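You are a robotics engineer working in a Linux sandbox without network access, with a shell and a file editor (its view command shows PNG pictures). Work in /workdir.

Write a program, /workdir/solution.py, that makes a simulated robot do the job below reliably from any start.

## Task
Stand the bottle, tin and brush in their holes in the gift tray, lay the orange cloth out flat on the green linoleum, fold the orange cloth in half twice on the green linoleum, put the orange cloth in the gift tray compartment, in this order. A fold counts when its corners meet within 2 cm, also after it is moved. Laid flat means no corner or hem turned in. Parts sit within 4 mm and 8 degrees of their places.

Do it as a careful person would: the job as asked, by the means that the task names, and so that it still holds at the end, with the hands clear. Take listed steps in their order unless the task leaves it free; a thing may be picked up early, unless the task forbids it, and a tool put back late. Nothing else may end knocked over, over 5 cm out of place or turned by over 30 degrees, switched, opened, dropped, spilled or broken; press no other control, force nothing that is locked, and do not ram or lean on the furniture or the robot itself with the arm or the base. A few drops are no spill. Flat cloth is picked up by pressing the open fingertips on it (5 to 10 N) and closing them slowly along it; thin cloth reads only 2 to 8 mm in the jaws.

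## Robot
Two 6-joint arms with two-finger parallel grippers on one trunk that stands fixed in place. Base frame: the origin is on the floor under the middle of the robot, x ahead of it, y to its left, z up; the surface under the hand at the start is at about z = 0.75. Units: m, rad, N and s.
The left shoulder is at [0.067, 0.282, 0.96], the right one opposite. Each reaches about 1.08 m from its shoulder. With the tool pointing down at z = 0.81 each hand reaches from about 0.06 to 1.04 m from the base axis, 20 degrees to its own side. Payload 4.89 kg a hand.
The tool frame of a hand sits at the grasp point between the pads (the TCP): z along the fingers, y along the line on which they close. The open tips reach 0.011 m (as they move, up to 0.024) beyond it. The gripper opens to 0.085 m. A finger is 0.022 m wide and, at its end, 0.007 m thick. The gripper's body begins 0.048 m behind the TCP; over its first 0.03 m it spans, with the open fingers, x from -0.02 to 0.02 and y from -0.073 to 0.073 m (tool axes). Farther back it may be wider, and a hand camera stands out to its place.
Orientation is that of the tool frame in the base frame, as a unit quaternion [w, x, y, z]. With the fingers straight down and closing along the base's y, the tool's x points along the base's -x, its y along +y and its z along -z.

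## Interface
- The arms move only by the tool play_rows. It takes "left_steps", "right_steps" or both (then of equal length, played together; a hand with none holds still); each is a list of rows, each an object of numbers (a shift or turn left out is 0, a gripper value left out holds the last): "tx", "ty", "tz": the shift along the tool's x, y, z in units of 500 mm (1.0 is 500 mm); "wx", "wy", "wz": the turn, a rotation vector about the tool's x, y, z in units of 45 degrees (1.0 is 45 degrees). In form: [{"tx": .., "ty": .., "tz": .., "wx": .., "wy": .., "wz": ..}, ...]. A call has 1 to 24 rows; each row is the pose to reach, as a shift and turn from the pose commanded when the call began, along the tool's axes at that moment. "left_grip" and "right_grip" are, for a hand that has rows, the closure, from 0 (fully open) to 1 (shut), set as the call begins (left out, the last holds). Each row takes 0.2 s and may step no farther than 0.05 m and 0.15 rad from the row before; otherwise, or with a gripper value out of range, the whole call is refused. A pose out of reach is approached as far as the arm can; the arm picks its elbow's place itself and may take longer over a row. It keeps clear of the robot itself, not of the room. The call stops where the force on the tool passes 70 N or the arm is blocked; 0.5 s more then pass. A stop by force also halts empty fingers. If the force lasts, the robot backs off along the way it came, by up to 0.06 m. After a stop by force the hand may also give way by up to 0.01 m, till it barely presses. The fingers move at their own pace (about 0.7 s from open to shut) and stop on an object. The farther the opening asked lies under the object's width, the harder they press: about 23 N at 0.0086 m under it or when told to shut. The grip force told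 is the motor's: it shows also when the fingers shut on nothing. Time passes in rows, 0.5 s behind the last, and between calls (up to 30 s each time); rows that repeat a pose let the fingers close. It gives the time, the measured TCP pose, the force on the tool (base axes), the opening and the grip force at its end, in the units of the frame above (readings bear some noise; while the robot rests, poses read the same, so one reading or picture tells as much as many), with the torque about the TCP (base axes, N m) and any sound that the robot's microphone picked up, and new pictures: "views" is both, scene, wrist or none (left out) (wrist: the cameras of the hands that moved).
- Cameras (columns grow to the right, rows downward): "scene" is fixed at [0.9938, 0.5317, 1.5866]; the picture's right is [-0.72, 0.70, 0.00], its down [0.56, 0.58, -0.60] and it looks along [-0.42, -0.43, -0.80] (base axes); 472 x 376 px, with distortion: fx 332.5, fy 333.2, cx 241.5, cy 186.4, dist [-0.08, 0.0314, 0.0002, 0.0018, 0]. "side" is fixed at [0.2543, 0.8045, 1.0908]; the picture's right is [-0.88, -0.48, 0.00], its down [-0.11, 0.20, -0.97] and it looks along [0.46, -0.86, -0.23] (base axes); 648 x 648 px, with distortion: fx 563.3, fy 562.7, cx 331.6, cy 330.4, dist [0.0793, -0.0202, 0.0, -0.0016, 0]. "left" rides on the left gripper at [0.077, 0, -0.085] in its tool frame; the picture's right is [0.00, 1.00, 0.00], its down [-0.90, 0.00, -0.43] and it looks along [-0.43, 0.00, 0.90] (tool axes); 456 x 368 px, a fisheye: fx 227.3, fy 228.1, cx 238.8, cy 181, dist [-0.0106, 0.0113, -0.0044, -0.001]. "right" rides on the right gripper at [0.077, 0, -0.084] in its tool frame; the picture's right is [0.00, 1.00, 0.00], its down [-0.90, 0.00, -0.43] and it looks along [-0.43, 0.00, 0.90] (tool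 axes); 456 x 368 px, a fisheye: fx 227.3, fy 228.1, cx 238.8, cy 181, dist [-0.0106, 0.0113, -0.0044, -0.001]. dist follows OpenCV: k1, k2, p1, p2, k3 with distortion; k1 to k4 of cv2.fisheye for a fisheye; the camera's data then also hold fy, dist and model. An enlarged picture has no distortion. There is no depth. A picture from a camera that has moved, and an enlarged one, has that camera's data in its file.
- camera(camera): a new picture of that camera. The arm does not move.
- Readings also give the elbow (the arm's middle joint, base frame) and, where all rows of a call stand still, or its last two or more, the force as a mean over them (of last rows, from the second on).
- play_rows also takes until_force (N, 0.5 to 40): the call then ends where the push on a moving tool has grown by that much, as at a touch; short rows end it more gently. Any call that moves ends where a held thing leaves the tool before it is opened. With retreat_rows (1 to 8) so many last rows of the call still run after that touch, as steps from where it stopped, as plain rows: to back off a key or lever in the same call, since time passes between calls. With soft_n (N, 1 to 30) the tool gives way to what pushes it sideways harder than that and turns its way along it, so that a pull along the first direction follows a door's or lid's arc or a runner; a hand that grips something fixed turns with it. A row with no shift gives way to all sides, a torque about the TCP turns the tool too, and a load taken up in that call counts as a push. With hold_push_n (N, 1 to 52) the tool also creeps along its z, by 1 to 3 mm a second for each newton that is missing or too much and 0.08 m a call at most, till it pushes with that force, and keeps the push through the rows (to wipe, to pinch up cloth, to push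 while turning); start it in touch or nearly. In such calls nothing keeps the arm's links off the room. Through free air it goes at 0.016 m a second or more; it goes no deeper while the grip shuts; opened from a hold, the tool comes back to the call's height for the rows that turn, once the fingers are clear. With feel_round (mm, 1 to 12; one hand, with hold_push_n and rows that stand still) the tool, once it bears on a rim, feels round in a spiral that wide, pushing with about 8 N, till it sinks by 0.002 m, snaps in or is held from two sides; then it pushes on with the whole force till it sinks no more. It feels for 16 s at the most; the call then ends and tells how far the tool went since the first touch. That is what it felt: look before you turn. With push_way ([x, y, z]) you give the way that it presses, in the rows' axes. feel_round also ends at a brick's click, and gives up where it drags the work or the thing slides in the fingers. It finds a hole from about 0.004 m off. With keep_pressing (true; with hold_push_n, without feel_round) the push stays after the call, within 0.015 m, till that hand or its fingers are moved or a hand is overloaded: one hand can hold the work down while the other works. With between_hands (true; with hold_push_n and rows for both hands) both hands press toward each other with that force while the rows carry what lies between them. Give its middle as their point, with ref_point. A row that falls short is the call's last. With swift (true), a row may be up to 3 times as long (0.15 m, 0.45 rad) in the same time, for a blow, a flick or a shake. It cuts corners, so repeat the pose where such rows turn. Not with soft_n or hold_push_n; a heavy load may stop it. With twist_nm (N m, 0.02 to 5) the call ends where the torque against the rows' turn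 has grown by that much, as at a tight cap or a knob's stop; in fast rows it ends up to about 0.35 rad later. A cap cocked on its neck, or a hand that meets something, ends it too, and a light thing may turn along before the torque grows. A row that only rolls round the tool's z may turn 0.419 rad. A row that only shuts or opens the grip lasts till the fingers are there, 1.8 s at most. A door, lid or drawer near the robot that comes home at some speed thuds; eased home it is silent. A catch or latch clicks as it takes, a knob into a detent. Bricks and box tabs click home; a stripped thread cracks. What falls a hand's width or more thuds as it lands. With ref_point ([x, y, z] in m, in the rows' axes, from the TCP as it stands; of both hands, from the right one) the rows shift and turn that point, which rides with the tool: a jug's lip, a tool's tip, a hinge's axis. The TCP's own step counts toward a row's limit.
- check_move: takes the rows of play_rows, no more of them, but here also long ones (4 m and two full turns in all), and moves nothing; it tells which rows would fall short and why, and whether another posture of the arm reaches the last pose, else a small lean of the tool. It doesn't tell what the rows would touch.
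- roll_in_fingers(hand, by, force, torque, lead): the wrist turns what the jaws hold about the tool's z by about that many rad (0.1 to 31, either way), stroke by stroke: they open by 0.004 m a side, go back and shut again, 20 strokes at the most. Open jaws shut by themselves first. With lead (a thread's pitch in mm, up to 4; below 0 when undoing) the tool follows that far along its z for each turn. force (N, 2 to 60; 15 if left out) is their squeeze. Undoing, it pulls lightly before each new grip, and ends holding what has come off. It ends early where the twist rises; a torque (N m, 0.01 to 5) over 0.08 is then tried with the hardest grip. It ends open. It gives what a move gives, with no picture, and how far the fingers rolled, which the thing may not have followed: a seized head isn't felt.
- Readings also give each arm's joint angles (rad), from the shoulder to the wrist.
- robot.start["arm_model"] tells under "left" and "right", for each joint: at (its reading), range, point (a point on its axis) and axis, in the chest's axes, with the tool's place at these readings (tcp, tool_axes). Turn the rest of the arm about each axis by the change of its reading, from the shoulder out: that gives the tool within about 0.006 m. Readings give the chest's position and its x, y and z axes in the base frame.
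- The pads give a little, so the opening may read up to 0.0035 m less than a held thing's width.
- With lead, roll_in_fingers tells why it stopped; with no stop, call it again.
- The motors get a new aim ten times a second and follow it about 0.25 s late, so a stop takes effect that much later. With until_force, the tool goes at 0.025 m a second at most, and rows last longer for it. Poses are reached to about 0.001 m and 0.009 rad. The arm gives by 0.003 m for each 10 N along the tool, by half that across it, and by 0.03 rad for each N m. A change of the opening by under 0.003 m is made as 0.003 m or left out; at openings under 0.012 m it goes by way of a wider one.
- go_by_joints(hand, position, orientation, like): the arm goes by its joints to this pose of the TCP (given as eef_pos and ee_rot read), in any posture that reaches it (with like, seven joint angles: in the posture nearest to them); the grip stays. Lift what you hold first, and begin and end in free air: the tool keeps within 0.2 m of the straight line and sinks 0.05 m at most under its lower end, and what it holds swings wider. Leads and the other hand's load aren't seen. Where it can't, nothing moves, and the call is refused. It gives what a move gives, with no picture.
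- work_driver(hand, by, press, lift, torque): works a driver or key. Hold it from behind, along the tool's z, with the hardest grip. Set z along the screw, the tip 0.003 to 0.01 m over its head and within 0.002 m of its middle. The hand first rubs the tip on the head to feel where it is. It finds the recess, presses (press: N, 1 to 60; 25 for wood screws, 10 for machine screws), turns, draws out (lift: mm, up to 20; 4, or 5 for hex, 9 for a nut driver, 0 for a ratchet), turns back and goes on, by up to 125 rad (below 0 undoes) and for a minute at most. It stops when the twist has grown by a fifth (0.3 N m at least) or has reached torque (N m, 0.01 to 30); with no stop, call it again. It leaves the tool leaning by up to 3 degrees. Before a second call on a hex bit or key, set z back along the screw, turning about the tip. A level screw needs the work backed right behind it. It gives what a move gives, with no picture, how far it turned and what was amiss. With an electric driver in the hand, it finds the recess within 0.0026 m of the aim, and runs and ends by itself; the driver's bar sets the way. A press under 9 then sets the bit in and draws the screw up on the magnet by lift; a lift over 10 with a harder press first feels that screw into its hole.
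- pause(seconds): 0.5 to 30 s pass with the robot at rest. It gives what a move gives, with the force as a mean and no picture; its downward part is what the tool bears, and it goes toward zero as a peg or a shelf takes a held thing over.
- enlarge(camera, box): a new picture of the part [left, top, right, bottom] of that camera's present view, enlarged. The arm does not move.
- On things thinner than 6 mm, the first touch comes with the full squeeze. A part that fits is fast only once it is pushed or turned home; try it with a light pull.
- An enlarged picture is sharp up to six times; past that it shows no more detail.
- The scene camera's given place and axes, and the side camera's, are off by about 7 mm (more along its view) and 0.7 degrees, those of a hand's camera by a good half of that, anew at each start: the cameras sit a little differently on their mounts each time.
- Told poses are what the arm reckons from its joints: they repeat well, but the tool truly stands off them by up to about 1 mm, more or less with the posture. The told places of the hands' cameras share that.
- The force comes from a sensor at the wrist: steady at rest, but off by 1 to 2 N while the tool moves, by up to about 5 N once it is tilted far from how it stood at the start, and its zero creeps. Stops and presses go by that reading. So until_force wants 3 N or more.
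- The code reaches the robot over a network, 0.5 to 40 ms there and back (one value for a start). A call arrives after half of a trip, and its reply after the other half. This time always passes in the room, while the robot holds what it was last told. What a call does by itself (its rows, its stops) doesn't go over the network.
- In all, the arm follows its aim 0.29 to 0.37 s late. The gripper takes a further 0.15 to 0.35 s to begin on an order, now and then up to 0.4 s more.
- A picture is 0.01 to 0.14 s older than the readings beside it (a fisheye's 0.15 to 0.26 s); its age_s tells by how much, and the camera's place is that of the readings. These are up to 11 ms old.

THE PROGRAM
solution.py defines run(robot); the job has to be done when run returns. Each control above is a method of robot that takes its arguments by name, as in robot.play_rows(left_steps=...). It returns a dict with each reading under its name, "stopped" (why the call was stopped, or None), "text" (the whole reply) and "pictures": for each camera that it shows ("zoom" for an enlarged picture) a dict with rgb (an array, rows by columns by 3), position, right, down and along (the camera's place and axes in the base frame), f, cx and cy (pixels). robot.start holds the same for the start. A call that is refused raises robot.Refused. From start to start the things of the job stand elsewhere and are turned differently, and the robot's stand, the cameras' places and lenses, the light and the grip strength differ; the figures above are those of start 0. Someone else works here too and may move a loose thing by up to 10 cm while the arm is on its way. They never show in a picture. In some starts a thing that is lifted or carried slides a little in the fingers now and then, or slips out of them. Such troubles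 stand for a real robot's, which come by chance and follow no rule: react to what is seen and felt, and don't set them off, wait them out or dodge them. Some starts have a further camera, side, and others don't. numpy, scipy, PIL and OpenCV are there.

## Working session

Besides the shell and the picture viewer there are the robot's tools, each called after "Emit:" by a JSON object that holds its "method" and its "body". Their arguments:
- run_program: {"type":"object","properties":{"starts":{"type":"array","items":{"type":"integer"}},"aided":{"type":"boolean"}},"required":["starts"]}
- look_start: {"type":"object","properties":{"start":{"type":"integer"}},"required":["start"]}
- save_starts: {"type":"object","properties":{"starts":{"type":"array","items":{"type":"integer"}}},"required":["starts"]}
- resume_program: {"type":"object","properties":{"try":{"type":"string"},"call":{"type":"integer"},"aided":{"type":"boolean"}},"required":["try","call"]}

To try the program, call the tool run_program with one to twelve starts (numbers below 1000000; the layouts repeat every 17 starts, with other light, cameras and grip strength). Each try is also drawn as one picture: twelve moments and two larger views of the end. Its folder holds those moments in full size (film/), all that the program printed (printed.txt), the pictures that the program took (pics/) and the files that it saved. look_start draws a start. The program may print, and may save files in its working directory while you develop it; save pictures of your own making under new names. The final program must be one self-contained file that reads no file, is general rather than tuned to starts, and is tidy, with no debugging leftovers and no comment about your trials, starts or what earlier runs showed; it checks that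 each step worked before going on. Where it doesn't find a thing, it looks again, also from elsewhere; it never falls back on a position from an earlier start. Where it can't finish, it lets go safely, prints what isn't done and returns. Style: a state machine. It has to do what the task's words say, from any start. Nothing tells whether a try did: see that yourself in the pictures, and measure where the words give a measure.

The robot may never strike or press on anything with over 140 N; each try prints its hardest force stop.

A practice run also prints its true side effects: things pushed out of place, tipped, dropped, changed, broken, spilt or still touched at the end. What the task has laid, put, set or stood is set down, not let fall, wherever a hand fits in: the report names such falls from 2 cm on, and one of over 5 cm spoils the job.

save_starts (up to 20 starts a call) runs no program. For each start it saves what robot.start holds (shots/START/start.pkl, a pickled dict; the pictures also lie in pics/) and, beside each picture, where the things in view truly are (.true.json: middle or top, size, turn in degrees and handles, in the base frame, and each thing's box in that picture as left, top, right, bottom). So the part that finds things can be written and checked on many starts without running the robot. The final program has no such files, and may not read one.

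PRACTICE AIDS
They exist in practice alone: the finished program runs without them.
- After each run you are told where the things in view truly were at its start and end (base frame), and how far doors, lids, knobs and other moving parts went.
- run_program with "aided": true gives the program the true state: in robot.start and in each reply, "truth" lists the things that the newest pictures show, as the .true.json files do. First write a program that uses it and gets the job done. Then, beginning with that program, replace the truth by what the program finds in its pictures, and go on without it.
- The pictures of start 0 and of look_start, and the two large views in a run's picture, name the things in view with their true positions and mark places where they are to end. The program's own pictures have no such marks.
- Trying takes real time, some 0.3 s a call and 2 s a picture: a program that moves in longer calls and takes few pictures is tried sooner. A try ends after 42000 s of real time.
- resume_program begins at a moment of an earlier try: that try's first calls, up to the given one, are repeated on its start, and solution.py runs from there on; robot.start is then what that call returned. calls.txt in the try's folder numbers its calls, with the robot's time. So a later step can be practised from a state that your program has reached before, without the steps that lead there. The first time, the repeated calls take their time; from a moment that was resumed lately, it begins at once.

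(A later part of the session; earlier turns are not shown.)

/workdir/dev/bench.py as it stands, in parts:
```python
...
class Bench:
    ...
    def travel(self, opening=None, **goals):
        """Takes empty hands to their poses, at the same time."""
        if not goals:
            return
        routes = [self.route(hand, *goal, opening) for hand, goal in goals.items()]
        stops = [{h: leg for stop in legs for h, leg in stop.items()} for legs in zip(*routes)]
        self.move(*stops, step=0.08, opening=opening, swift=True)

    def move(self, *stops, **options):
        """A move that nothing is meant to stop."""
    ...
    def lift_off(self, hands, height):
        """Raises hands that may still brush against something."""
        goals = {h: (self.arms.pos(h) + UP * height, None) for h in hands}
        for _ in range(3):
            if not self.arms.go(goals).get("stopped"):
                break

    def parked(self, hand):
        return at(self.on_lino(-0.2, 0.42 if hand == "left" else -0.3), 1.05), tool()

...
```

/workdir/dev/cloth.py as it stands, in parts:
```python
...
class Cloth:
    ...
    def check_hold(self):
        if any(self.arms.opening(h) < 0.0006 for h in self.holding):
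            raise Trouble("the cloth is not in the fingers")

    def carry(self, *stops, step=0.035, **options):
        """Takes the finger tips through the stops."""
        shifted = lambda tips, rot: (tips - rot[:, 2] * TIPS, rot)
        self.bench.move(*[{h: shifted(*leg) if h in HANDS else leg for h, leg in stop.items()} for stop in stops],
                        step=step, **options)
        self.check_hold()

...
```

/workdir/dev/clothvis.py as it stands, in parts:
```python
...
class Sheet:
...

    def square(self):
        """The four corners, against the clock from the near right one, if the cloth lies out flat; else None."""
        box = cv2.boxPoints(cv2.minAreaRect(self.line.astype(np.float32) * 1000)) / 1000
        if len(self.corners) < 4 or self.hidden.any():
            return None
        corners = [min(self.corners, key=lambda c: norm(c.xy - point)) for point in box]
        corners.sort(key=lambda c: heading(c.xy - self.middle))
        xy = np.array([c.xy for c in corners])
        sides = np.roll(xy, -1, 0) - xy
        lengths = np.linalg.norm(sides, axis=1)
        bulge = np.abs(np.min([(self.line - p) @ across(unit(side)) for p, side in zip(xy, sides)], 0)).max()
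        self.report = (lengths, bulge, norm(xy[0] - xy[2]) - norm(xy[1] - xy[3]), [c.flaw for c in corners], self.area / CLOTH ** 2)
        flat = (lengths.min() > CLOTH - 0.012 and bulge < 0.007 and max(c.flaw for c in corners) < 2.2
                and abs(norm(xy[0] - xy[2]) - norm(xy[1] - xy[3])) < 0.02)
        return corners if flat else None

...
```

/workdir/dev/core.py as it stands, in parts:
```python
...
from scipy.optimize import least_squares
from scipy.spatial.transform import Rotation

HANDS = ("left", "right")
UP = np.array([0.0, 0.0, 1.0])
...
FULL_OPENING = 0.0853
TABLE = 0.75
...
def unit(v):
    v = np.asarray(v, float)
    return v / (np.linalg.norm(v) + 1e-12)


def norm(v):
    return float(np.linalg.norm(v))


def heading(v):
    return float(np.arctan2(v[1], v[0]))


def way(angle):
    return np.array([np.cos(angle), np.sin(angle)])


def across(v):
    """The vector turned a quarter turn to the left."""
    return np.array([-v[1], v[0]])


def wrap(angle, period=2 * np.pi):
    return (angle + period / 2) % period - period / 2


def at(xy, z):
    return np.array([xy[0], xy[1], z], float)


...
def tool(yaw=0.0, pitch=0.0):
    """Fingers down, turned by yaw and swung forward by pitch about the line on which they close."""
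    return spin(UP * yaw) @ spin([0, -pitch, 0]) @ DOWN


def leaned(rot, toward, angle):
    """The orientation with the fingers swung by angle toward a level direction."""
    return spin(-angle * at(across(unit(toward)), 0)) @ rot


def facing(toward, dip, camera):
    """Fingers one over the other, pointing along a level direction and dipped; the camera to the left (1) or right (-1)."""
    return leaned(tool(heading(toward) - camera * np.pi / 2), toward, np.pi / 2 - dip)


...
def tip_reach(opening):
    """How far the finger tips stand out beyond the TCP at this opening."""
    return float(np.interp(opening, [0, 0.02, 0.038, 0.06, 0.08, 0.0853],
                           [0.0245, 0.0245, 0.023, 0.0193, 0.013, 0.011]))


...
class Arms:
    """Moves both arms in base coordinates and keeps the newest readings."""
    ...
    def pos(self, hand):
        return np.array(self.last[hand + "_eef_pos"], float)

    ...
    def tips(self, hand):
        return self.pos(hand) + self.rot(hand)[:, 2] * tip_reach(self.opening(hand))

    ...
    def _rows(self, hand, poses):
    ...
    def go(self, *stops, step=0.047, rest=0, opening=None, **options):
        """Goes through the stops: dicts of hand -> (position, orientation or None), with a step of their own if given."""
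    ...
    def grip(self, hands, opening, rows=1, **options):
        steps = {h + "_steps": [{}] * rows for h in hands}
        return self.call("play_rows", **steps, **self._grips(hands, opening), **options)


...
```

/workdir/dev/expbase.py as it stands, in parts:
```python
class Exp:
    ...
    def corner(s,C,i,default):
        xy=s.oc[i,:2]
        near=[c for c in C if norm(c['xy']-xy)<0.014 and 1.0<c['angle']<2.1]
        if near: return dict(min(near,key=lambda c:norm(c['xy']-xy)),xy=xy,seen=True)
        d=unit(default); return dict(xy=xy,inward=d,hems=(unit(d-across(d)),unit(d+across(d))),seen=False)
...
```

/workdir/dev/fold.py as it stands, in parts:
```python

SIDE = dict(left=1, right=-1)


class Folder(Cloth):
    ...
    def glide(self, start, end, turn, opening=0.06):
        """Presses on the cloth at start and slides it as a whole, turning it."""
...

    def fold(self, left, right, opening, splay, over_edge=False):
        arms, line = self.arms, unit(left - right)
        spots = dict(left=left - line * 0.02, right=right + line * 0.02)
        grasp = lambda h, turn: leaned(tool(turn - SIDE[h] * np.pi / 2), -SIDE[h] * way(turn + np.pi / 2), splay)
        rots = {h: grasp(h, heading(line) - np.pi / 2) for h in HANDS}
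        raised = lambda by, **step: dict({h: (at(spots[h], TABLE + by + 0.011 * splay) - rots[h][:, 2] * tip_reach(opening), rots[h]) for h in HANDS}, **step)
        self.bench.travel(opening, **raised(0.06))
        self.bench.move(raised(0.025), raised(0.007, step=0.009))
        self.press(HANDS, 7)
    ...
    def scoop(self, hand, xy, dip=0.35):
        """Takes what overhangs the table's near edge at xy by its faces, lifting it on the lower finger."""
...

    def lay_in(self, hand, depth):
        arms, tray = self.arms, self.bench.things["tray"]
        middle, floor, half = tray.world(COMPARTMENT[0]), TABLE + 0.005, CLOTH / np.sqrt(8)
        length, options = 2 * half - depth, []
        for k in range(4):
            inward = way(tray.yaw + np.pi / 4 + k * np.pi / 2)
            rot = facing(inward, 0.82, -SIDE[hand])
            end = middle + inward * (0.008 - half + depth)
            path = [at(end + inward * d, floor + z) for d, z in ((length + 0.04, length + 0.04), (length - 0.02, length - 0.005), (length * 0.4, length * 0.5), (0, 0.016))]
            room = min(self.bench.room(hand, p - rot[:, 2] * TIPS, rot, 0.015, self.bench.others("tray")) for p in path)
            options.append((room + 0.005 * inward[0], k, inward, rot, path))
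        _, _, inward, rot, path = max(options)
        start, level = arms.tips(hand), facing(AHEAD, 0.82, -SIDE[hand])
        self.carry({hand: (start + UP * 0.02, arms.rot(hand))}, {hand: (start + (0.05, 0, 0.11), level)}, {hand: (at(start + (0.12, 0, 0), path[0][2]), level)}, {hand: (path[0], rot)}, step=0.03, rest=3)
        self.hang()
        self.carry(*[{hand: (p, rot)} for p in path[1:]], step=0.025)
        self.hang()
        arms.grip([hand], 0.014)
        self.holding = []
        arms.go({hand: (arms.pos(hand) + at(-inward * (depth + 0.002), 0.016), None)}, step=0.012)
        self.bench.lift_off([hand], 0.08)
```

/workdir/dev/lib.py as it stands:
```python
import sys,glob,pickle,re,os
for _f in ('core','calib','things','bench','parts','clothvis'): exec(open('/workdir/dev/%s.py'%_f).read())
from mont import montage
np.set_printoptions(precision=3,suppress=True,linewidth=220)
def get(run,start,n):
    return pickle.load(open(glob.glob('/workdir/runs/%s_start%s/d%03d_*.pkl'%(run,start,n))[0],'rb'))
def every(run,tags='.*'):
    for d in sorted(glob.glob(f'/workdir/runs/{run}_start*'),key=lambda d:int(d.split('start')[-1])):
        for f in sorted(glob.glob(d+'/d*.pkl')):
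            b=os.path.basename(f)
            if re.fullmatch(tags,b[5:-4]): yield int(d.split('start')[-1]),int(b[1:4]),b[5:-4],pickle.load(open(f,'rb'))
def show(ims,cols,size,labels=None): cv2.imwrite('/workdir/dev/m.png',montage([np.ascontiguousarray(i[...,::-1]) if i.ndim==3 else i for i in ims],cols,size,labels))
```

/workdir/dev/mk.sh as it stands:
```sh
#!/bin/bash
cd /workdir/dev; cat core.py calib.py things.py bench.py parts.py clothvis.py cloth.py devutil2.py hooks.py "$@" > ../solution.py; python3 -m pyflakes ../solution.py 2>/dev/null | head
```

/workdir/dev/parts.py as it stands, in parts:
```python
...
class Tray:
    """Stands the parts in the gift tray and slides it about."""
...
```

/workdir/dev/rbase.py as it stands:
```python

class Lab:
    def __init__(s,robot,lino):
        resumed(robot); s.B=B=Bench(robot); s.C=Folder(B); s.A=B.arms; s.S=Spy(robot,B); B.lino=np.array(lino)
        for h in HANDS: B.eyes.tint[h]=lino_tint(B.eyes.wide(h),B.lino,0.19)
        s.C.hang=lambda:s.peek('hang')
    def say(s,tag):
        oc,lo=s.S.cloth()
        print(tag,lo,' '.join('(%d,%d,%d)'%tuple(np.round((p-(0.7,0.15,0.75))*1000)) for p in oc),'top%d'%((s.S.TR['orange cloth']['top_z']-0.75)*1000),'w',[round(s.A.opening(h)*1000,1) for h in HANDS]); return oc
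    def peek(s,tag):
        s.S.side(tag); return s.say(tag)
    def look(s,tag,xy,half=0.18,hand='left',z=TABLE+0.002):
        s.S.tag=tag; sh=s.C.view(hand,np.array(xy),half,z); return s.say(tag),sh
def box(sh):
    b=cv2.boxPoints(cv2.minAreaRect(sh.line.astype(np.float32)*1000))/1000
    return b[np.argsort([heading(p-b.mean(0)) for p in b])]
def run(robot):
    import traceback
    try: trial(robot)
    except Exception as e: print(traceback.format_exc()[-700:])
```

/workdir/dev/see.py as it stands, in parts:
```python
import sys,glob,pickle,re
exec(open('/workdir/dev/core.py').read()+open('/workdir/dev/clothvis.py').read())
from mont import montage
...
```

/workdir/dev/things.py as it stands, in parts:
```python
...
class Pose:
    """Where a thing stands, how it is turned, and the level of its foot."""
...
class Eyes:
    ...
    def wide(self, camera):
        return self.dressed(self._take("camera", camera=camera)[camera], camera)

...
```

Emit:
{"method": "run_program", "body": {"starts": [41], "aided": true}}

```text
start 41: the program ran to its end; ended at 2 s after 120 calls; force stops 0; side effects: none; picture: runs/021_start41/film.png
truly, at the start (base frame, m): oak gift tray middle [0.848, -0.09, 0.765], turned -27.0 degrees; oil bottle middle [0.595, -0.316, 0.794], turned -176.0 degrees; beeswax tin middle [0.641, -0.081, 0.765], turned -88.0 degrees; wax brush middle [0.591, -0.161, 0.77], turned 24.0 degrees; orange cloth middle [0.714, 0.407, 0.765], its own corners [[0.634, 0.353, 0.751], [0.7, 0.383, 0.751], [0.766, 0.515, 0.751], [0.757, 0.328, 0.751]], 29% lying open; green linoleum top [0.74, 0.12, 0.75], turned -90.0 degrees; gift tray compartment top [0.863, -0.061, 0.755], turned -27.0 degrees; walnut finial middle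 [0.72, -0.48, 0.993], turned -90.0 degrees; chair spindle middle [0.72, -0.51, 0.904], turned -90.0 degrees; crest rail middle [0.72, -0.54, 0.968], turned -90.0 degrees
truly, at the end (base frame, m): oak gift tray middle [0.848, -0.09, 0.765], turned -27.0 degrees; oil bottle middle [0.595, -0.316, 0.794], turned -176.0 degrees; beeswax tin middle [0.641, -0.081, 0.765], turned -88.0 degrees; wax brush middle [0.591, -0.161, 0.77], turned 24.0 degrees; orange cloth middle [0.714, 0.407, 0.765], its own corners [[0.634, 0.353, 0.751], [0.7, 0.383, 0.751], [0.766, 0.515, 0.751], [0.757, 0.328, 0.751]], 29% lying open; green linoleum top [0.74, 0.12, 0.75], turned -90.0 degrees; gift tray compartment top [0.863, -0.061, 0.755], turned -27.0 degrees; walnut finial middle [0.72, -0.48, 0.993], turned -90.0 degrees; chair spindle middle [0.72, -0.51, 0.904], turned -90.0 degrees; crest rail middle [0.72, -0.54, 0.968], turned -90.0 degrees
left (-0.03, 0.05, 0.12, 0.2, 0.28)
 dip 0.3 s 0.7 ..JBB
 dip 0.3 s 0.85 ..JBB
 dip 0.3 s 1.0 ...BB
 dip 0.45 s 0.7 ...BB
 dip 0.45 s 0.85 ...BB
 dip 0.45 s 1.0 ....B
 end s 0.7 ..... JJJJ. 
 end s 0.85 ..... J.... 
 end s 1.0 ..... ..... 
right (-0.17, -0.1, -0.03, 0.05, 0.12)
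 dip 0.3 s 0.7 JJ...
 dip 0.3 s 0.85 .....
 dip 0.3 s 1.0 .....
 dip 0.45 s 0.7 .....
 dip 0.45 s 0.85 .....
 dip 0.45 s 1.0 .....
 end s 0.7 ....J JJJJJ 
 end s 0.85 ..... ...JJ 
 end s 1.0 ..... .....
```

```bash
cd /workdir; cat > dev/r8s.py <<'E'
def run(robot):
    A=Arms(robot); SIDE=dict(left=1,right=-1); T={}
    def under(h,edge,y,s,dip,out,z,w):
        rot=facing(way(-SIDE[h]*s),dip,-SIDE[h]); down=rot[:,1]*-np.sign(rot[2,1])
        return np.array([edge-0.011*np.sin(s)-out,y,TABLE+z])-rot[:,2]*tip_reach(w)-down*w/2,rot
    def ok(h,poses):
        t=robot.check_move(**{h+'_steps':A._rows(h,poses)})['text']
        k='.' if 'every row is in reach' in t else ('B' if 'body' in t else 'J' if 'joint' in t else 'X'); T[k]=t
        return k
    ys=dict(left=(0.0,0.1,0.18,0.22,0.26,0.3),right=(-0.2,-0.16,-0.1,-0.03,0.05,0.12))
    for h in HANDS:
        print(h,ys[h]); sg=SIDE[h]
        for dip in (0.35,0.5):
            for s in (1.0,1.15,1.3):
                r=''
                for y in ys[h]:
                    p=under(h,0.535,y+sg*0.04,s,dip,0.005,-0.045,0.07); q=under(h,0.535,y,s,dip,0.005,-0.045,0.07)
                    r+=ok(h,[(p[0]+UP*0.12,p[1]),p,q,under(h,0.535,y,s,dip,0.012,0,0.07),under(h,0.535,y,s,dip,0.004,0,0)])
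                print(' dip',dip,'s',s,r)
        for s in (1.0,1.15,1.3):
            r=''
            for edge in (0.535,0.585):
                for y in ys[h]:
                    m=leaned(tool(sg*np.pi/2),(0,-sg),1.0); e=facing(way(np.pi+sg*s),0.82,sg)
                    p=np.array([edge+0.205,y,TABLE+0.016])-e[:,2]*0.0245
                    r+=ok(h,[(np.array([edge+0.1,y+sg*0.02,0.89]),m),(p,e),(p+at(-way(np.pi+sg*s)*0.04,0.003),e),(p+at(-way(np.pi+sg*s)*0.04,0.06),e)])
                r+=' '
            print(' end s',s,r)
    for k in T:
        if k!='.': print(T[k][:420])
E
cd dev; cat core.py r8s.py > ../solution.py
```

```text
(no output)
```

Emit:
{"method": "run_program", "body": {"starts": [41], "aided": true}}

```text
start 41: the program ran to its end; ended at 3 s after 144 calls; force stops 0; side effects: none; picture: runs/022_start41/film.png
truly, at the start (base frame, m): oak gift tray middle [0.848, -0.09, 0.765], turned -27.0 degrees; oil bottle middle [0.595, -0.316, 0.794], turned -176.0 degrees; beeswax tin middle [0.641, -0.081, 0.765], turned -88.0 degrees; wax brush middle [0.591, -0.161, 0.77], turned 24.0 degrees; orange cloth middle [0.714, 0.407, 0.765], its own corners [[0.634, 0.353, 0.751], [0.7, 0.383, 0.751], [0.766, 0.515, 0.751], [0.757, 0.328, 0.751]], 29% lying open; green linoleum top [0.74, 0.12, 0.75], turned -90.0 degrees; gift tray compartment top [0.863, -0.061, 0.755], turned -27.0 degrees; walnut finial middle [0.72, -0.48, 0.993], turned -90.0 degrees; chair spindle middle [0.72, -0.51, 0.904], turned -90.0 degrees; crest rail middle [0.72, -0.54, 0.968], turned -90.0 degrees
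truly, at the end (base frame, m): oak gift tray middle [0.848, -0.09, 0.765], turned -27.0 degrees; oil bottle middle [0.595, -0.316, 0.794], turned -176.0 degrees; beeswax tin middle [0.641, -0.081, 0.765], turned -88.0 degrees; wax brush middle [0.591, -0.161, 0.77], turned 24.0 degrees; orange cloth middle [0.714, 0.407, 0.765], its own corners [[0.634, 0.353, 0.751], [0.7, 0.383, 0.751], [0.766, 0.515, 0.751], [0.757, 0.328, 0.751]], 29% lying open; green linoleum top [0.74, 0.12, 0.75], turned -90.0 degrees; gift tray compartment top [0.863, -0.061, 0.755], turned -27.0 degrees; walnut finial middle [0.72, -0.48, 0.993], turned -90.0 degrees; chair spindle middle [0.72, -0.51, 0.904], turned -90.0 degrees; crest rail middle [0.72, -0.54, 0.968], turned -90.0 degrees
left (0.0, 0.1, 0.18, 0.22, 0.26, 0.3)
 dip 0.35 s 1.0 ......
 dip 0.35 s 1.15 ......
 dip 0.35 s 1.3 ......
 dip 0.5 s 1.0 ......
 dip 0.5 s 1.15 ......
 dip 0.5 s 1.3 ......
 end s 1.0 ...... ...... 
 end s 1.15 ...... ...... 
 end s 1.3 ...... ...... 
right (-0.2, -0.16, -0.1, -0.03, 0.05, 0.12)
 dip 0.35 s 1.0 ......
 dip 0.35 s 1.15 ......
 dip 0.35 s 1.3 ......
 dip 0.5 s 1.0 ......
 dip 0.5 s 1.15 ......
 dip 0.5 s 1.3 ......
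 end s 1.0 ...... ...... 
 end s 1.15 ...... ...... 
 end s 1.3 .....J .....J 
right hand would fall short: row 2 (row 2: joint 6 at its end (1 is at the shoulder); short by 0.007 m and 0.087 rad; no clear posture reaches the last pose from here; it does with the tool turned by [0.244, 0.07, 0.0] rad about the base axes)
```

```bash
cd /workdir; cp dev/fold.py dev/fold_old.py; python3 - <<'E'
p='dev/clothvis.py'; s=open(p).read()
s=s.replace('''    def square(self):''','''    def quad(self, reach=0.07):
        """Where the sides of a four-sided outline would meet, against the clock from the near right corner."""
        box = cv2.boxPoints(cv2.minAreaRect(self.line.astype(np.float32) * 1000)) / 1000
        box = box[np.argsort([heading(p - box.mean(0)) for p in box])]
        corners = []
        for k, point in enumerate(box):
            ways, lines = [unit(box[(k + sense) % 4] - point) for sense in (1, -1)], []
            for u, v in (ways, ways[::-1]):
                along, deep = (self.line - point) @ u, (self.line - point) @ v
                near = deep[(0.018 < along) & (along < reach) & (deep < 0.04)]
                lines.append(v * (np.median(near) if len(near) else 0.04))
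            corners.append(point + sum(lines))
        return np.array(corners)

    def square(self):''')
open(p,'w').write(s)
p='dev/fold.py'; s=open(p).read()
i,j=s.index('    def fold(self'),s.index('    def lay_in(')
s=s[:i]+'''    def scoop(self, places, splay):
        """Takes what overhangs the table's near edge by its faces, each hand at its place along that edge."""
        arms, hands = self.arms, list(places)
        rots = {h: facing(way(-SIDE[h] * splay), DIP, -SIDE[h]) for h in hands}

        def under(back, out, z, opening, **step):
            """The poses with the tip of the lower finger so far back, out from the edge and over the table's level."""
            for h, rot in rots.items():
                tip = np.array([self.bench.edge - 0.011 * np.sin(splay) - out, places[h], TABLE + z]) - at(unit(rot[:2, 2]), 0) * back
                step[h] = (tip - rot[:, 2] * tip_reach(opening) + rot[:, 1] * np.sign(rot[2, 1]) * opening / 2, rot)
            return step

        idle = {h: self.bench.parked(h) for h in HANDS if h not in hands}
        self.bench.travel(FULL_OPENING, **under(0.055, 0, 0.06, FULL_OPENING), **idle)
        self.bench.move(under(0.055, 0, -0.05, FULL_OPENING), under(0, 0.005, -0.05, FULL_OPENING, step=0.02),
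                        under(0, 0.005, -0.022, FULL_OPENING, step=0.015))
        self.hang()
        for opening, out, z in ((0.05, 0.011, -0.006), (0.022, 0.008, -0.002), (0, 0.005, 0)):
            arms.go(under(0, out, z, opening), rest=2, opening=opening)
            if opening: self.hang()
        self.holding = hands
        self.check_hold()

    def fold(self, sheet, lengths):
        """Takes the overhanging end by its corners and lays these on the corners of the far end."""
        arms, quad = self.arms, sheet.quad()
        far = dict(left=quad[2], right=quad[1])
        brink = sheet.line[np.abs(sheet.line[:, 0] - self.bench.edge - 0.012) < 0.008, 1]
        sides = {h: np.median(brink[SIDE[h] * (brink - sheet.middle[1]) > 0]) for h in HANDS}
        self.scoop({h: sides[h] - SIDE[h] * 0.022 for h in HANDS}, SPLAY)
        self.hang()
        start, end = {h: arms.tips(h)[:2] for h in HANDS}, {}
        for h in HANDS:
            axis = unit(far[h] - (self.bench.edge + 0.012, sides[h]))
            end[h] = start[h] + axis * (2 * (far[h] - start[h]) @ axis - lengths[h] - SHORT)
        half = np.mean([norm(end[h] - start[h]) for h in HANDS]) / 2
        turns = {h: Rotation.from_matrix([arms.rot(h), leaned(tool(SIDE[h] * np.pi / 2), (0, -SIDE[h]), 1.0),
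                                          facing(way(np.pi + SIDE[h] * SPLAY), 0.82, SIDE[h])]) for h in HANDS}
        arc = [{h: (at(start[h] + (end[h] - start[h]) * t, TABLE + 0.016 + rise * half), Slerp([0, 0.5, 1], turns[h])(t).as_matrix()) for h in HANDS}
               for t, rise in ((0, 0), (0.1, 0.25), (0.25, 0.58), (0.5, 0.82), (0.75, 0.62), (0.9, 0.3), (1, 0))]
        self.carry(*arc, step=0.025)
        self.hang()
        arms.grip(HANDS, 0.014)
        self.holding = []
        arms.go({h: (arms.pos(h) - at(unit(arms.rot(h)[:2, 2]) * 0.04, -0.003), None) for h in HANDS}, step=0.013)
        self.bench.lift_off(HANDS, 0.07)
        return far

'''+s[j:]
s=s.replace("SIDE = dict(left=1, right=-1)","SIDE = dict(left=1, right=-1)\nOVERHANG, DIP, SPLAY, SHORT = 0.042, 0.35, 1.1, 0.0")
open(p,'w').write(s)
p='dev/core.py'; s=open(p).read()
s=s.replace("import Rotation","import Rotation, Slerp"); open(p,'w').write(s)
E
cat > dev/r8.py <<'E'
def one_fold(L,tag,sh,turned):
    A,B,C=L.A,L.B,L.C; q=np.roll(sh.quad(),turned,0); c=q.mean(0)
    ln=dict(right=norm(q[1]-q[0]),left=norm(q[2]-q[3])); l=(ln['left']+ln['right'])/2; print('len',ln)
    goal=np.array([B.edge-OVERHANG+l/2,0.13])
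    C.glide(c,goal,wrap(-heading(q[1]+q[2]-q[0]-q[3])))
    oc,sh=L.look('g'+tag,goal,0.17); print((sh.quad()-(0.7,0.15))*1000)
    C.fold(sh,ln)
    return L.look('f'+tag,goal+(l/4,0),0.17)
def trial(robot):
    L=Lab(robot,(0.74,0.12)); A,B,C=L.A,L.B,L.C; B.edge=0.535; T=Tray(B)
    B.things.update(tin=Pose((0.641,-0.081)),brush=Pose((0.591,-0.161),np.radians(24)),bottle=Pose((0.595,-0.316)))
    def hang():
        L.peek('h')
        for h in HANDS: B.eyes.wide(h)
    C.hang=hang
    oc,sh=L.look('0',(0.70,0.15),0.19); print((sh.quad()-(0.7,0.15))*1000)
    oc,sh=one_fold(L,'1',sh,0)
    oc,sh=one_fold(L,'2',sh,1)
E
dev/mk.sh fold.py rbase.py r8.py
```

```text
(no output)
```

Emit:
{"method": "resume_program", "body": {"try": "012_start41", "call": 116, "aided": true}}

```text
start 41: the program ran to its end; ended at 233 s after 72 calls; force stops 0; side effects: none; picture: runs/023_start41/film.png
truly, at the start (base frame, m): oak gift tray middle [0.848, -0.09, 0.765], turned -27.0 degrees; oil bottle middle [0.595, -0.316, 0.794], turned -176.0 degrees; beeswax tin middle [0.641, -0.081, 0.765], turned -88.0 degrees; wax brush middle [0.591, -0.161, 0.77], turned 24.0 degrees; orange cloth middle [0.714, 0.407, 0.765], its own corners [[0.634, 0.353, 0.751], [0.7, 0.383, 0.751], [0.766, 0.515, 0.751], [0.757, 0.328, 0.751]], 29% lying open; green linoleum top [0.74, 0.12, 0.75], turned -90.0 degrees; gift tray compartment top [0.863, -0.061, 0.755], turned -27.0 degrees; walnut finial middle [0.72, -0.48, 0.993], turned -90.0 degrees; chair spindle middle [0.72, -0.51, 0.904], turned -90.0 degrees; crest rail middle [0.72, -0.54, 0.968], turned -90.0 degrees
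truly, at the end (base frame, m): oak gift tray middle [0.945, -0.146, 0.765], turned -27.0 degrees; oil bottle middle [0.595, -0.316, 0.794], turned -176.0 degrees; beeswax tin middle [0.641, -0.081, 0.765], turned -88.0 degrees; wax brush middle [0.591, -0.161, 0.77], turned 24.0 degrees; orange cloth middle [0.704, 0.125, 0.755], its own corners [[0.78, 0.182, 0.751], [0.774, 0.167, 0.765], [0.767, 0.185, 0.753], [0.77, 0.171, 0.771]], 27% lying open; green linoleum top [0.74, 0.12, 0.75], turned -90.0 degrees; gift tray compartment top [0.959, -0.117, 0.755], turned -27.0 degrees; walnut finial middle [0.72, -0.48, 0.993], turned -90.0 degrees; chair spindle middle [0.72, -0.51, 0.904], turned -90.0 degrees; crest rail middle [0.72, -0.54, 0.968], turned -90.0 degrees; chair spindle middle [0.72, -0.54, 0.904], turned -90.0 degrees; doll chair middle [0.67, -0.54, 0.871], turned -90.0 degrees
0 0.99 (139,-144,1) (-133,-125,1) (-127,141,1) (146,131,1) top9 w [85.1, 85.1]
[[-131.371 -132.778]
 [ 136.886 -144.448]
 [ 144.733  129.415]
 [-126.282  140.615]]
len {'right': 0.2685106919611257, 'left': 0.27124576389391897}
g1 0.9 (67,-154,1) (-183,-149,-28) (-179,117,-34) (62,118,1) top8 w [84.8, 85.1]
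[[-179.499 -155.027]
 [  63.932 -155.   ]
 [  59.939  117.   ]
 [-177.061  116.036]]
h 0.91 (67,-154,1) (-182,-148,-22) (-179,116,-14) (62,118,1) top8 w [84.8, 85.7]
h 0.93 (67,-155,1) (-190,-147,7) (-189,110,1) (61,120,1) top20 w [50.1, 50.4]
h 0.93 (67,-155,1) (-187,-148,4) (-185,110,6) (61,120,1) top17 w [22.1, 22.4]
h 0.93 (66,-152,1) (-184,-142,4) (-185,111,5) (53,124,1) top10 w [2.5, 2.0]
h 0.5 (69,-152,2) (43,-139,23) (34,106,29) (52,123,1) top33 w [2.5, 2.0]
f1 0.5 (70,-152,1) (46,-145,13) (45,112,19) (54,123,1) top19 w [85.1, 84.8]
len {'right': 0.2777591051657265, 'left': 0.2791366707149256}
g2 0.49 (76,30,1) (63,9,13) (-191,52,13) (-183,57,-23) top14 w [85.1, 84.8]
[[-197.293  -75.267]
 [  61.011 -104.651]
 [  78.189   28.487]
 [-186.995   59.517]]
h 0.49 (76,30,1) (63,9,13) (-190,52,13) (-182,57,-13) top15 w [85.1, 84.8]
h 0.49 (76,30,1) (63,9,13) (-186,41,22) (-189,53,3) top23 w [50.4, 50.1]
h 0.49 (76,30,1) (63,9,13) (-188,48,19) (-195,47,6) top25 w [22.4, 22.1]
h 0.49 (76,30,1) (64,9,13) (-177,49,7) (-193,47,7) top14 w [2.8, 3.6]
h 0.26 (78,30,1) (67,9,8) (48,20,22) (67,14,28) top29 w [2.8, 3.6]
f2 0.27 (80,32,1) (74,17,15) (67,35,3) (70,21,21) top21 w [84.8, 85.1]
```

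```bash
cd /workdir; export PYTHONPATH=$PYTHONPATH:/workdir/dev:/workdir; python3 dev/v.py 023 '.*' 280 7 all 3-44
```

```text
35
```

View /workdir/dev/m.png

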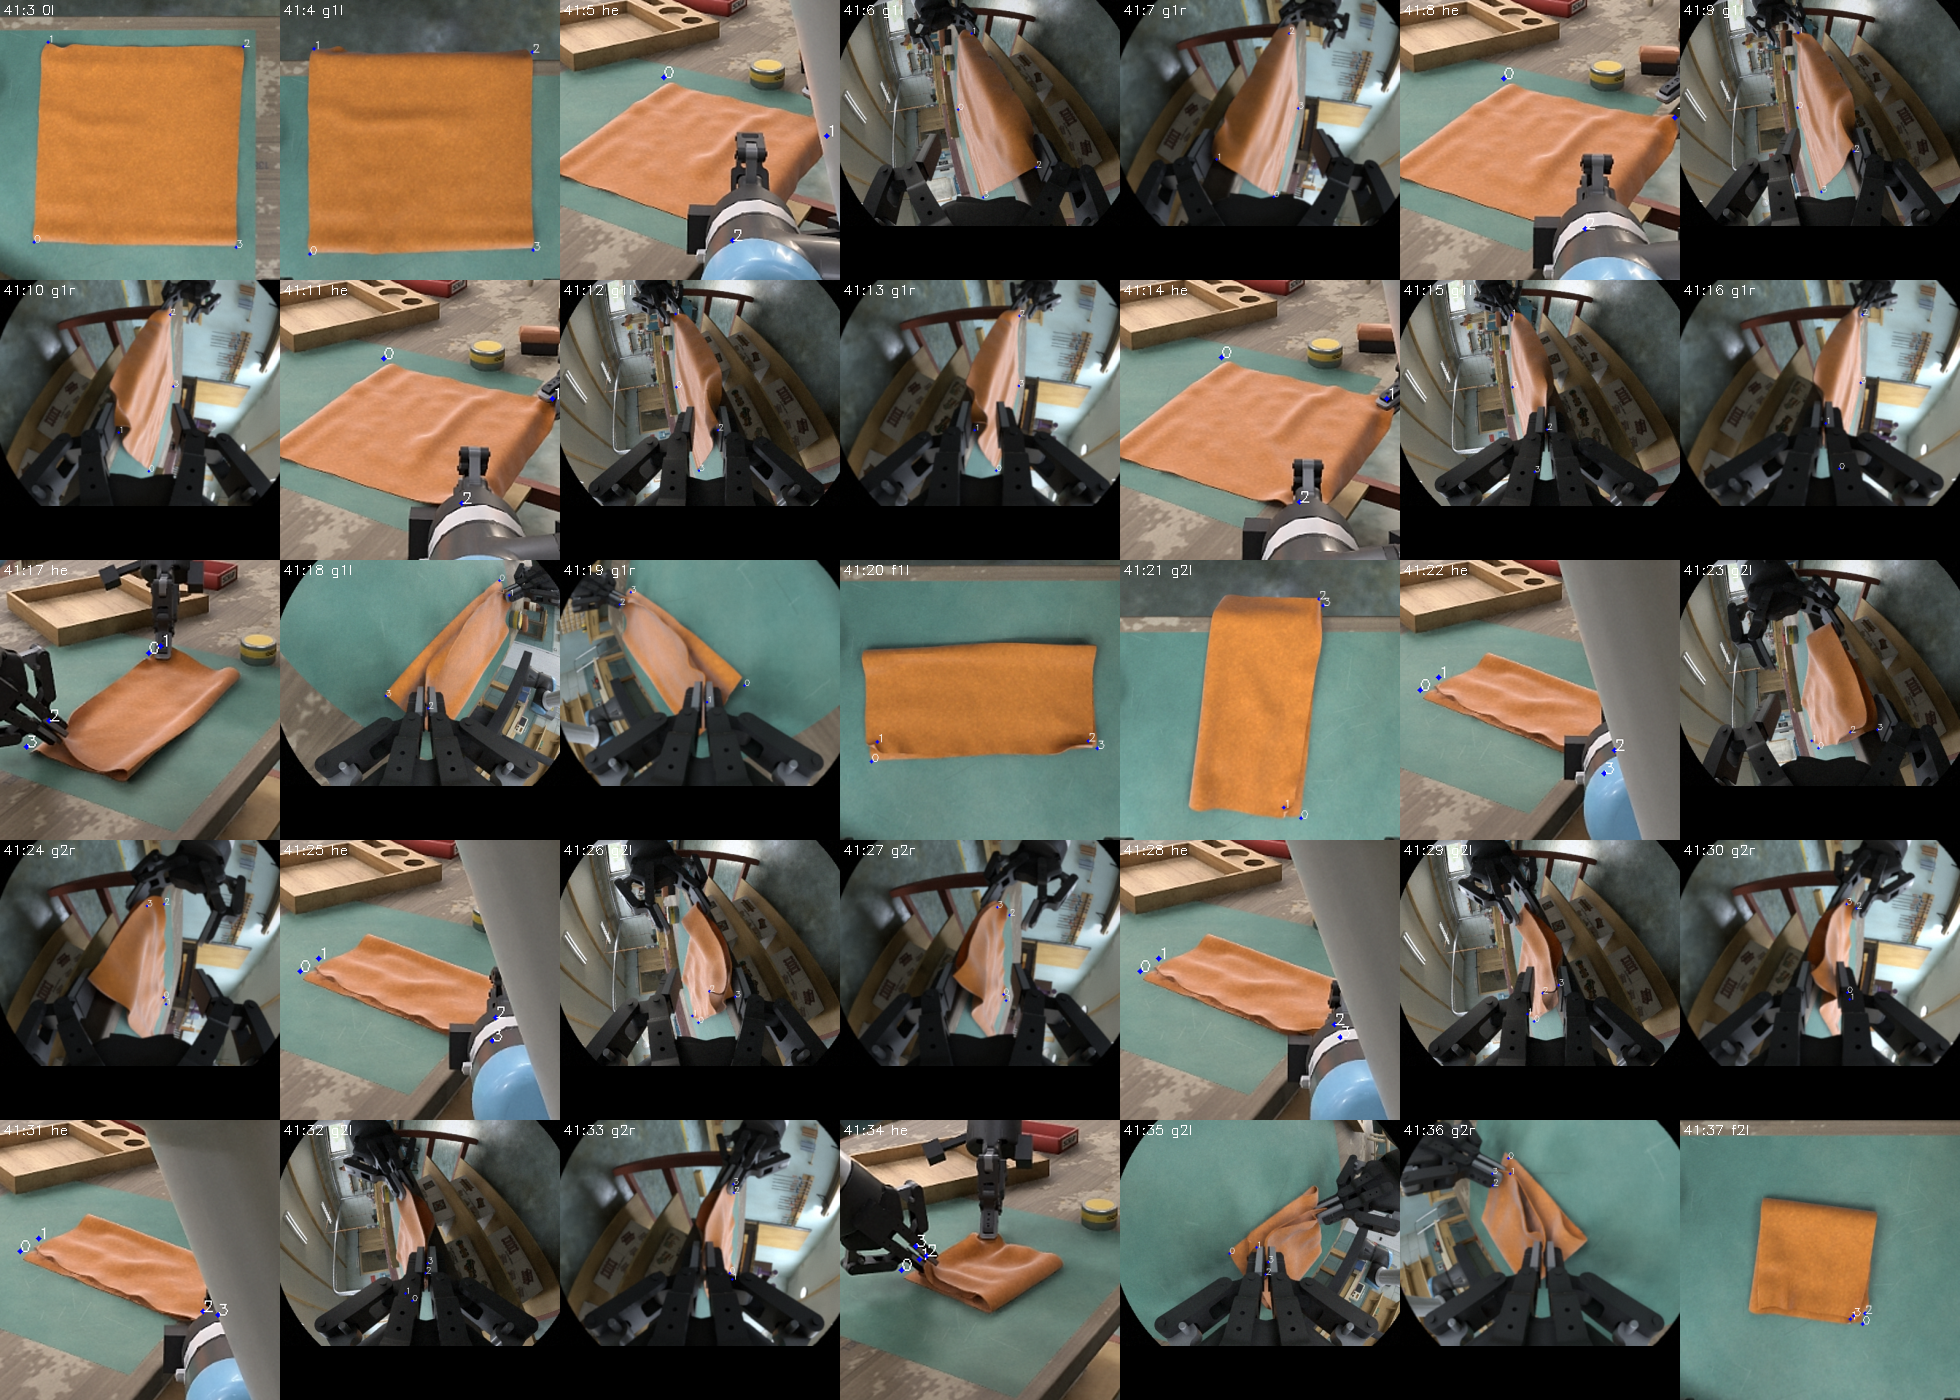

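```bash
cd /workdir
python3 - <<'E'
p='dev/fold.py'; s=open(p).read()
i,j=s.index("        self.bench.travel(FULL_OPENING, **under("),s.index("    def fold(self")
s=s[:i]+'''        self.bench.travel(0.058, **under(0.05, 0.004, 0.06, 0.058), **idle)
        self.bench.move(under(0.05, 0.004, -0.028, 0.058), under(0, 0.004, -0.028, 0.058, step=0.02))
        self.hang()
        arms.go(under(0, 0.005, 0, 0, step=0.005), rest=1, opening=0)
        self.holding = hands
        self.check_hold()

'''+s[j:]
s=s.replace("0.042, 0.35, 1.1, 0.0","0.025, 0.35, 1.2, 0.0").replace("SIDE[h] * SPLAY), 0.82, SIDE[h])","SIDE[h] * SPLAY), 0.65, SIDE[h])").replace("TABLE + 0.016 + rise * half","TABLE + 0.016 + 0.004 * t + rise * half")
s=s.replace("(0, -SIDE[h]), 1.0)","(0, -SIDE[h]), 1.1)")
s=s.replace("        arms.grip(HANDS, 0.014)\n        self.holding = []\n        arms.go({h: (arms.pos(h) - at(unit(arms.rot(h)[:2, 2]) * 0.04","        arms.grip(HANDS, 0.014)\n        self.holding = []\n        arms.go({h: (arms.pos(h) - at(unit(arms.rot(h)[:2, 2]) * 0.036")
open(p,'w').write(s)
E
cat > dev/r8.py <<'E'
def one_fold(L,tag,sh,turned):
    A,B,C=L.A,L.B,L.C; q=np.roll(sh.quad(),turned,0)
    for k in range(4):
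        if q[:,0].min()>B.edge-0.008: ln=dict(right=norm(q[1]-q[0]),left=norm(q[2]-q[3]))
        else:
            ax=unit(across(q[1]-q[2])+ (q[1]+q[2]-q[0]-q[3])); q[0]=q[1]-unit(q[1]-q[0])*ln['right']; q[3]=q[2]-unit(q[2]-q[3])*ln['left']
        over=B.edge-q[[0,3],0]; print('len',np.array(list(ln.values())),'over',over)
        if np.abs(over-OVERHANG).max()<0.004: break
        turn=wrap(np.pi/2-heading(q[3]-q[0])); c=q.mean(0); l=(ln['left']+ln['right'])/2
        goal=np.array([B.edge+l/2+(0.015 if abs(turn)>0.3 else -OVERHANG),0.13])
        C.glide(c,goal,turn)
        oc,sh=L.look('g'+tag,goal,0.17); q=sh.quad()
    C.fold(sh,ln)
    return L.look('f'+tag,goal+(l/4,0),0.17)
def trial(robot):
    L=Lab(robot,(0.74,0.12)); A,B,C=L.A,L.B,L.C; B.edge=0.535; T=Tray(B)
    B.things.update(tin=Pose((0.641,-0.081)),brush=Pose((0.591,-0.161),np.radians(24)),bottle=Pose((0.595,-0.316)))
    def hang():
        L.peek('h')
        for h in HANDS: B.eyes.wide(h)
    C.hang=hang
    oc,sh=L.look('0',(0.70,0.15),0.19)
    oc,sh=one_fold(L,'1',sh,0)
    oc,sh=one_fold(L,'2',sh,1)
E
dev/mk.sh fold.py rbase.py r8.py
```

```text
(no output)
```

Emit:
{"method": "resume_program", "body": {"try": "012_start41", "call": 116, "aided": true}}

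```text
start 41: the program ran to its end; ended at 239 s after 66 calls; force stops 0; side effects: none; picture: runs/024_start41/film.png
truly, at the start (base frame, m): oak gift tray middle [0.848, -0.09, 0.765], turned -27.0 degrees; oil bottle middle [0.595, -0.316, 0.794], turned -176.0 degrees; beeswax tin middle [0.641, -0.081, 0.765], turned -88.0 degrees; wax brush middle [0.591, -0.161, 0.77], turned 24.0 degrees; orange cloth middle [0.714, 0.407, 0.765], its own corners [[0.634, 0.353, 0.751], [0.7, 0.383, 0.751], [0.766, 0.515, 0.751], [0.757, 0.328, 0.751]], 29% lying open; green linoleum top [0.74, 0.12, 0.75], turned -90.0 degrees; gift tray compartment top [0.863, -0.061, 0.755], turned -27.0 degrees; walnut finial middle [0.72, -0.48, 0.993], turned -90.0 degrees; chair spindle middle [0.72, -0.51, 0.904], turned -90.0 degrees; crest rail middle [0.72, -0.54, 0.968], turned -90.0 degrees
truly, at the end (base frame, m): oak gift tray middle [0.945, -0.146, 0.765], turned -27.0 degrees; oil bottle middle [0.595, -0.316, 0.794], turned -176.0 degrees; beeswax tin middle [0.641, -0.081, 0.765], turned -88.0 degrees; wax brush middle [0.591, -0.161, 0.77], turned 24.0 degrees; orange cloth middle [0.723, 0.135, 0.755], its own corners [[0.786, 0.2, 0.751], [0.781, 0.199, 0.755], [0.791, 0.201, 0.756], [0.79, 0.194, 0.768]], 24% lying open; green linoleum top [0.74, 0.12, 0.75], turned -90.0 degrees; gift tray compartment top [0.959, -0.117, 0.755], turned -27.0 degrees; walnut finial middle [0.72, -0.48, 0.993], turned -90.0 degrees; chair spindle middle [0.72, -0.51, 0.904], turned -90.0 degrees; crest rail middle [0.72, -0.54, 0.968], turned -90.0 degrees; chair spindle middle [0.72, -0.54, 0.904], turned -90.0 degrees; doll chair middle [0.67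, -0.54, 0.871], turned -90.0 degrees
0 0.99 (139,-144,1) (-133,-125,1) (-127,141,1) (146,131,1) top9 w [85.1, 85.1]
len [0.269 0.271] over [-0.034 -0.039]
g1 0.95 (84,-155,1) (-183,-144,-10) (-183,120,-10) (81,117,1) top8 w [84.8, 85.1]
len [0.269 0.271] over [0.023 0.027]
h 0.95 (84,-155,1) (-183,-144,-10) (-183,120,-10) (81,117,1) top8 w [58.0, 58.5]
h 0.97 (84,-156,1) (-186,-152,8) (-190,118,10) (81,117,1) top10 w [2.0, 2.0]
h 0.49 (85,-157,2) (77,-153,34) (75,111,35) (80,118,1) top35 w [1.7, 1.7]
f1 0.5 (86,-157,1) (83,-151,13) (83,115,16) (81,118,1) top16 w [85.1, 85.1]
len [0.275 0.276] over [-0.112 -0.248]
g2 0.5 (131,40,1) (124,37,13) (-140,57,13) (-142,55,1) top13 w [85.1, 85.1]
len [0.275 0.274] over [-0.012 -0.021]
g2 0.5 (86,50,1) (80,47,12) (-187,50,6) (-186,47,-6) top12 w [84.8, 85.1]
len [0.275 0.274] over [0.024 0.024]
h 0.5 (86,50,1) (80,47,12) (-187,50,6) (-186,47,-6) top12 w [58.0, 58.5]
h 0.51 (85,50,1) (79,47,12) (-189,48,12) (-189,46,10) top12 w [2.8, 2.8]
h 0.24 (86,50,1) (80,47,11) (81,47,38) (86,44,37) top38 w [2.8, 2.8]
f2 0.24 (86,50,1) (81,49,5) (91,51,6) (90,44,18) top18 w [85.1, 84.8]
```

```bash
cd /workdir; export PYTHONPATH=$PYTHONPATH:/workdir/dev:/workdir; python3 dev/v.py 024 '.*' 300 6 all 4-44
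```

```text
23
```

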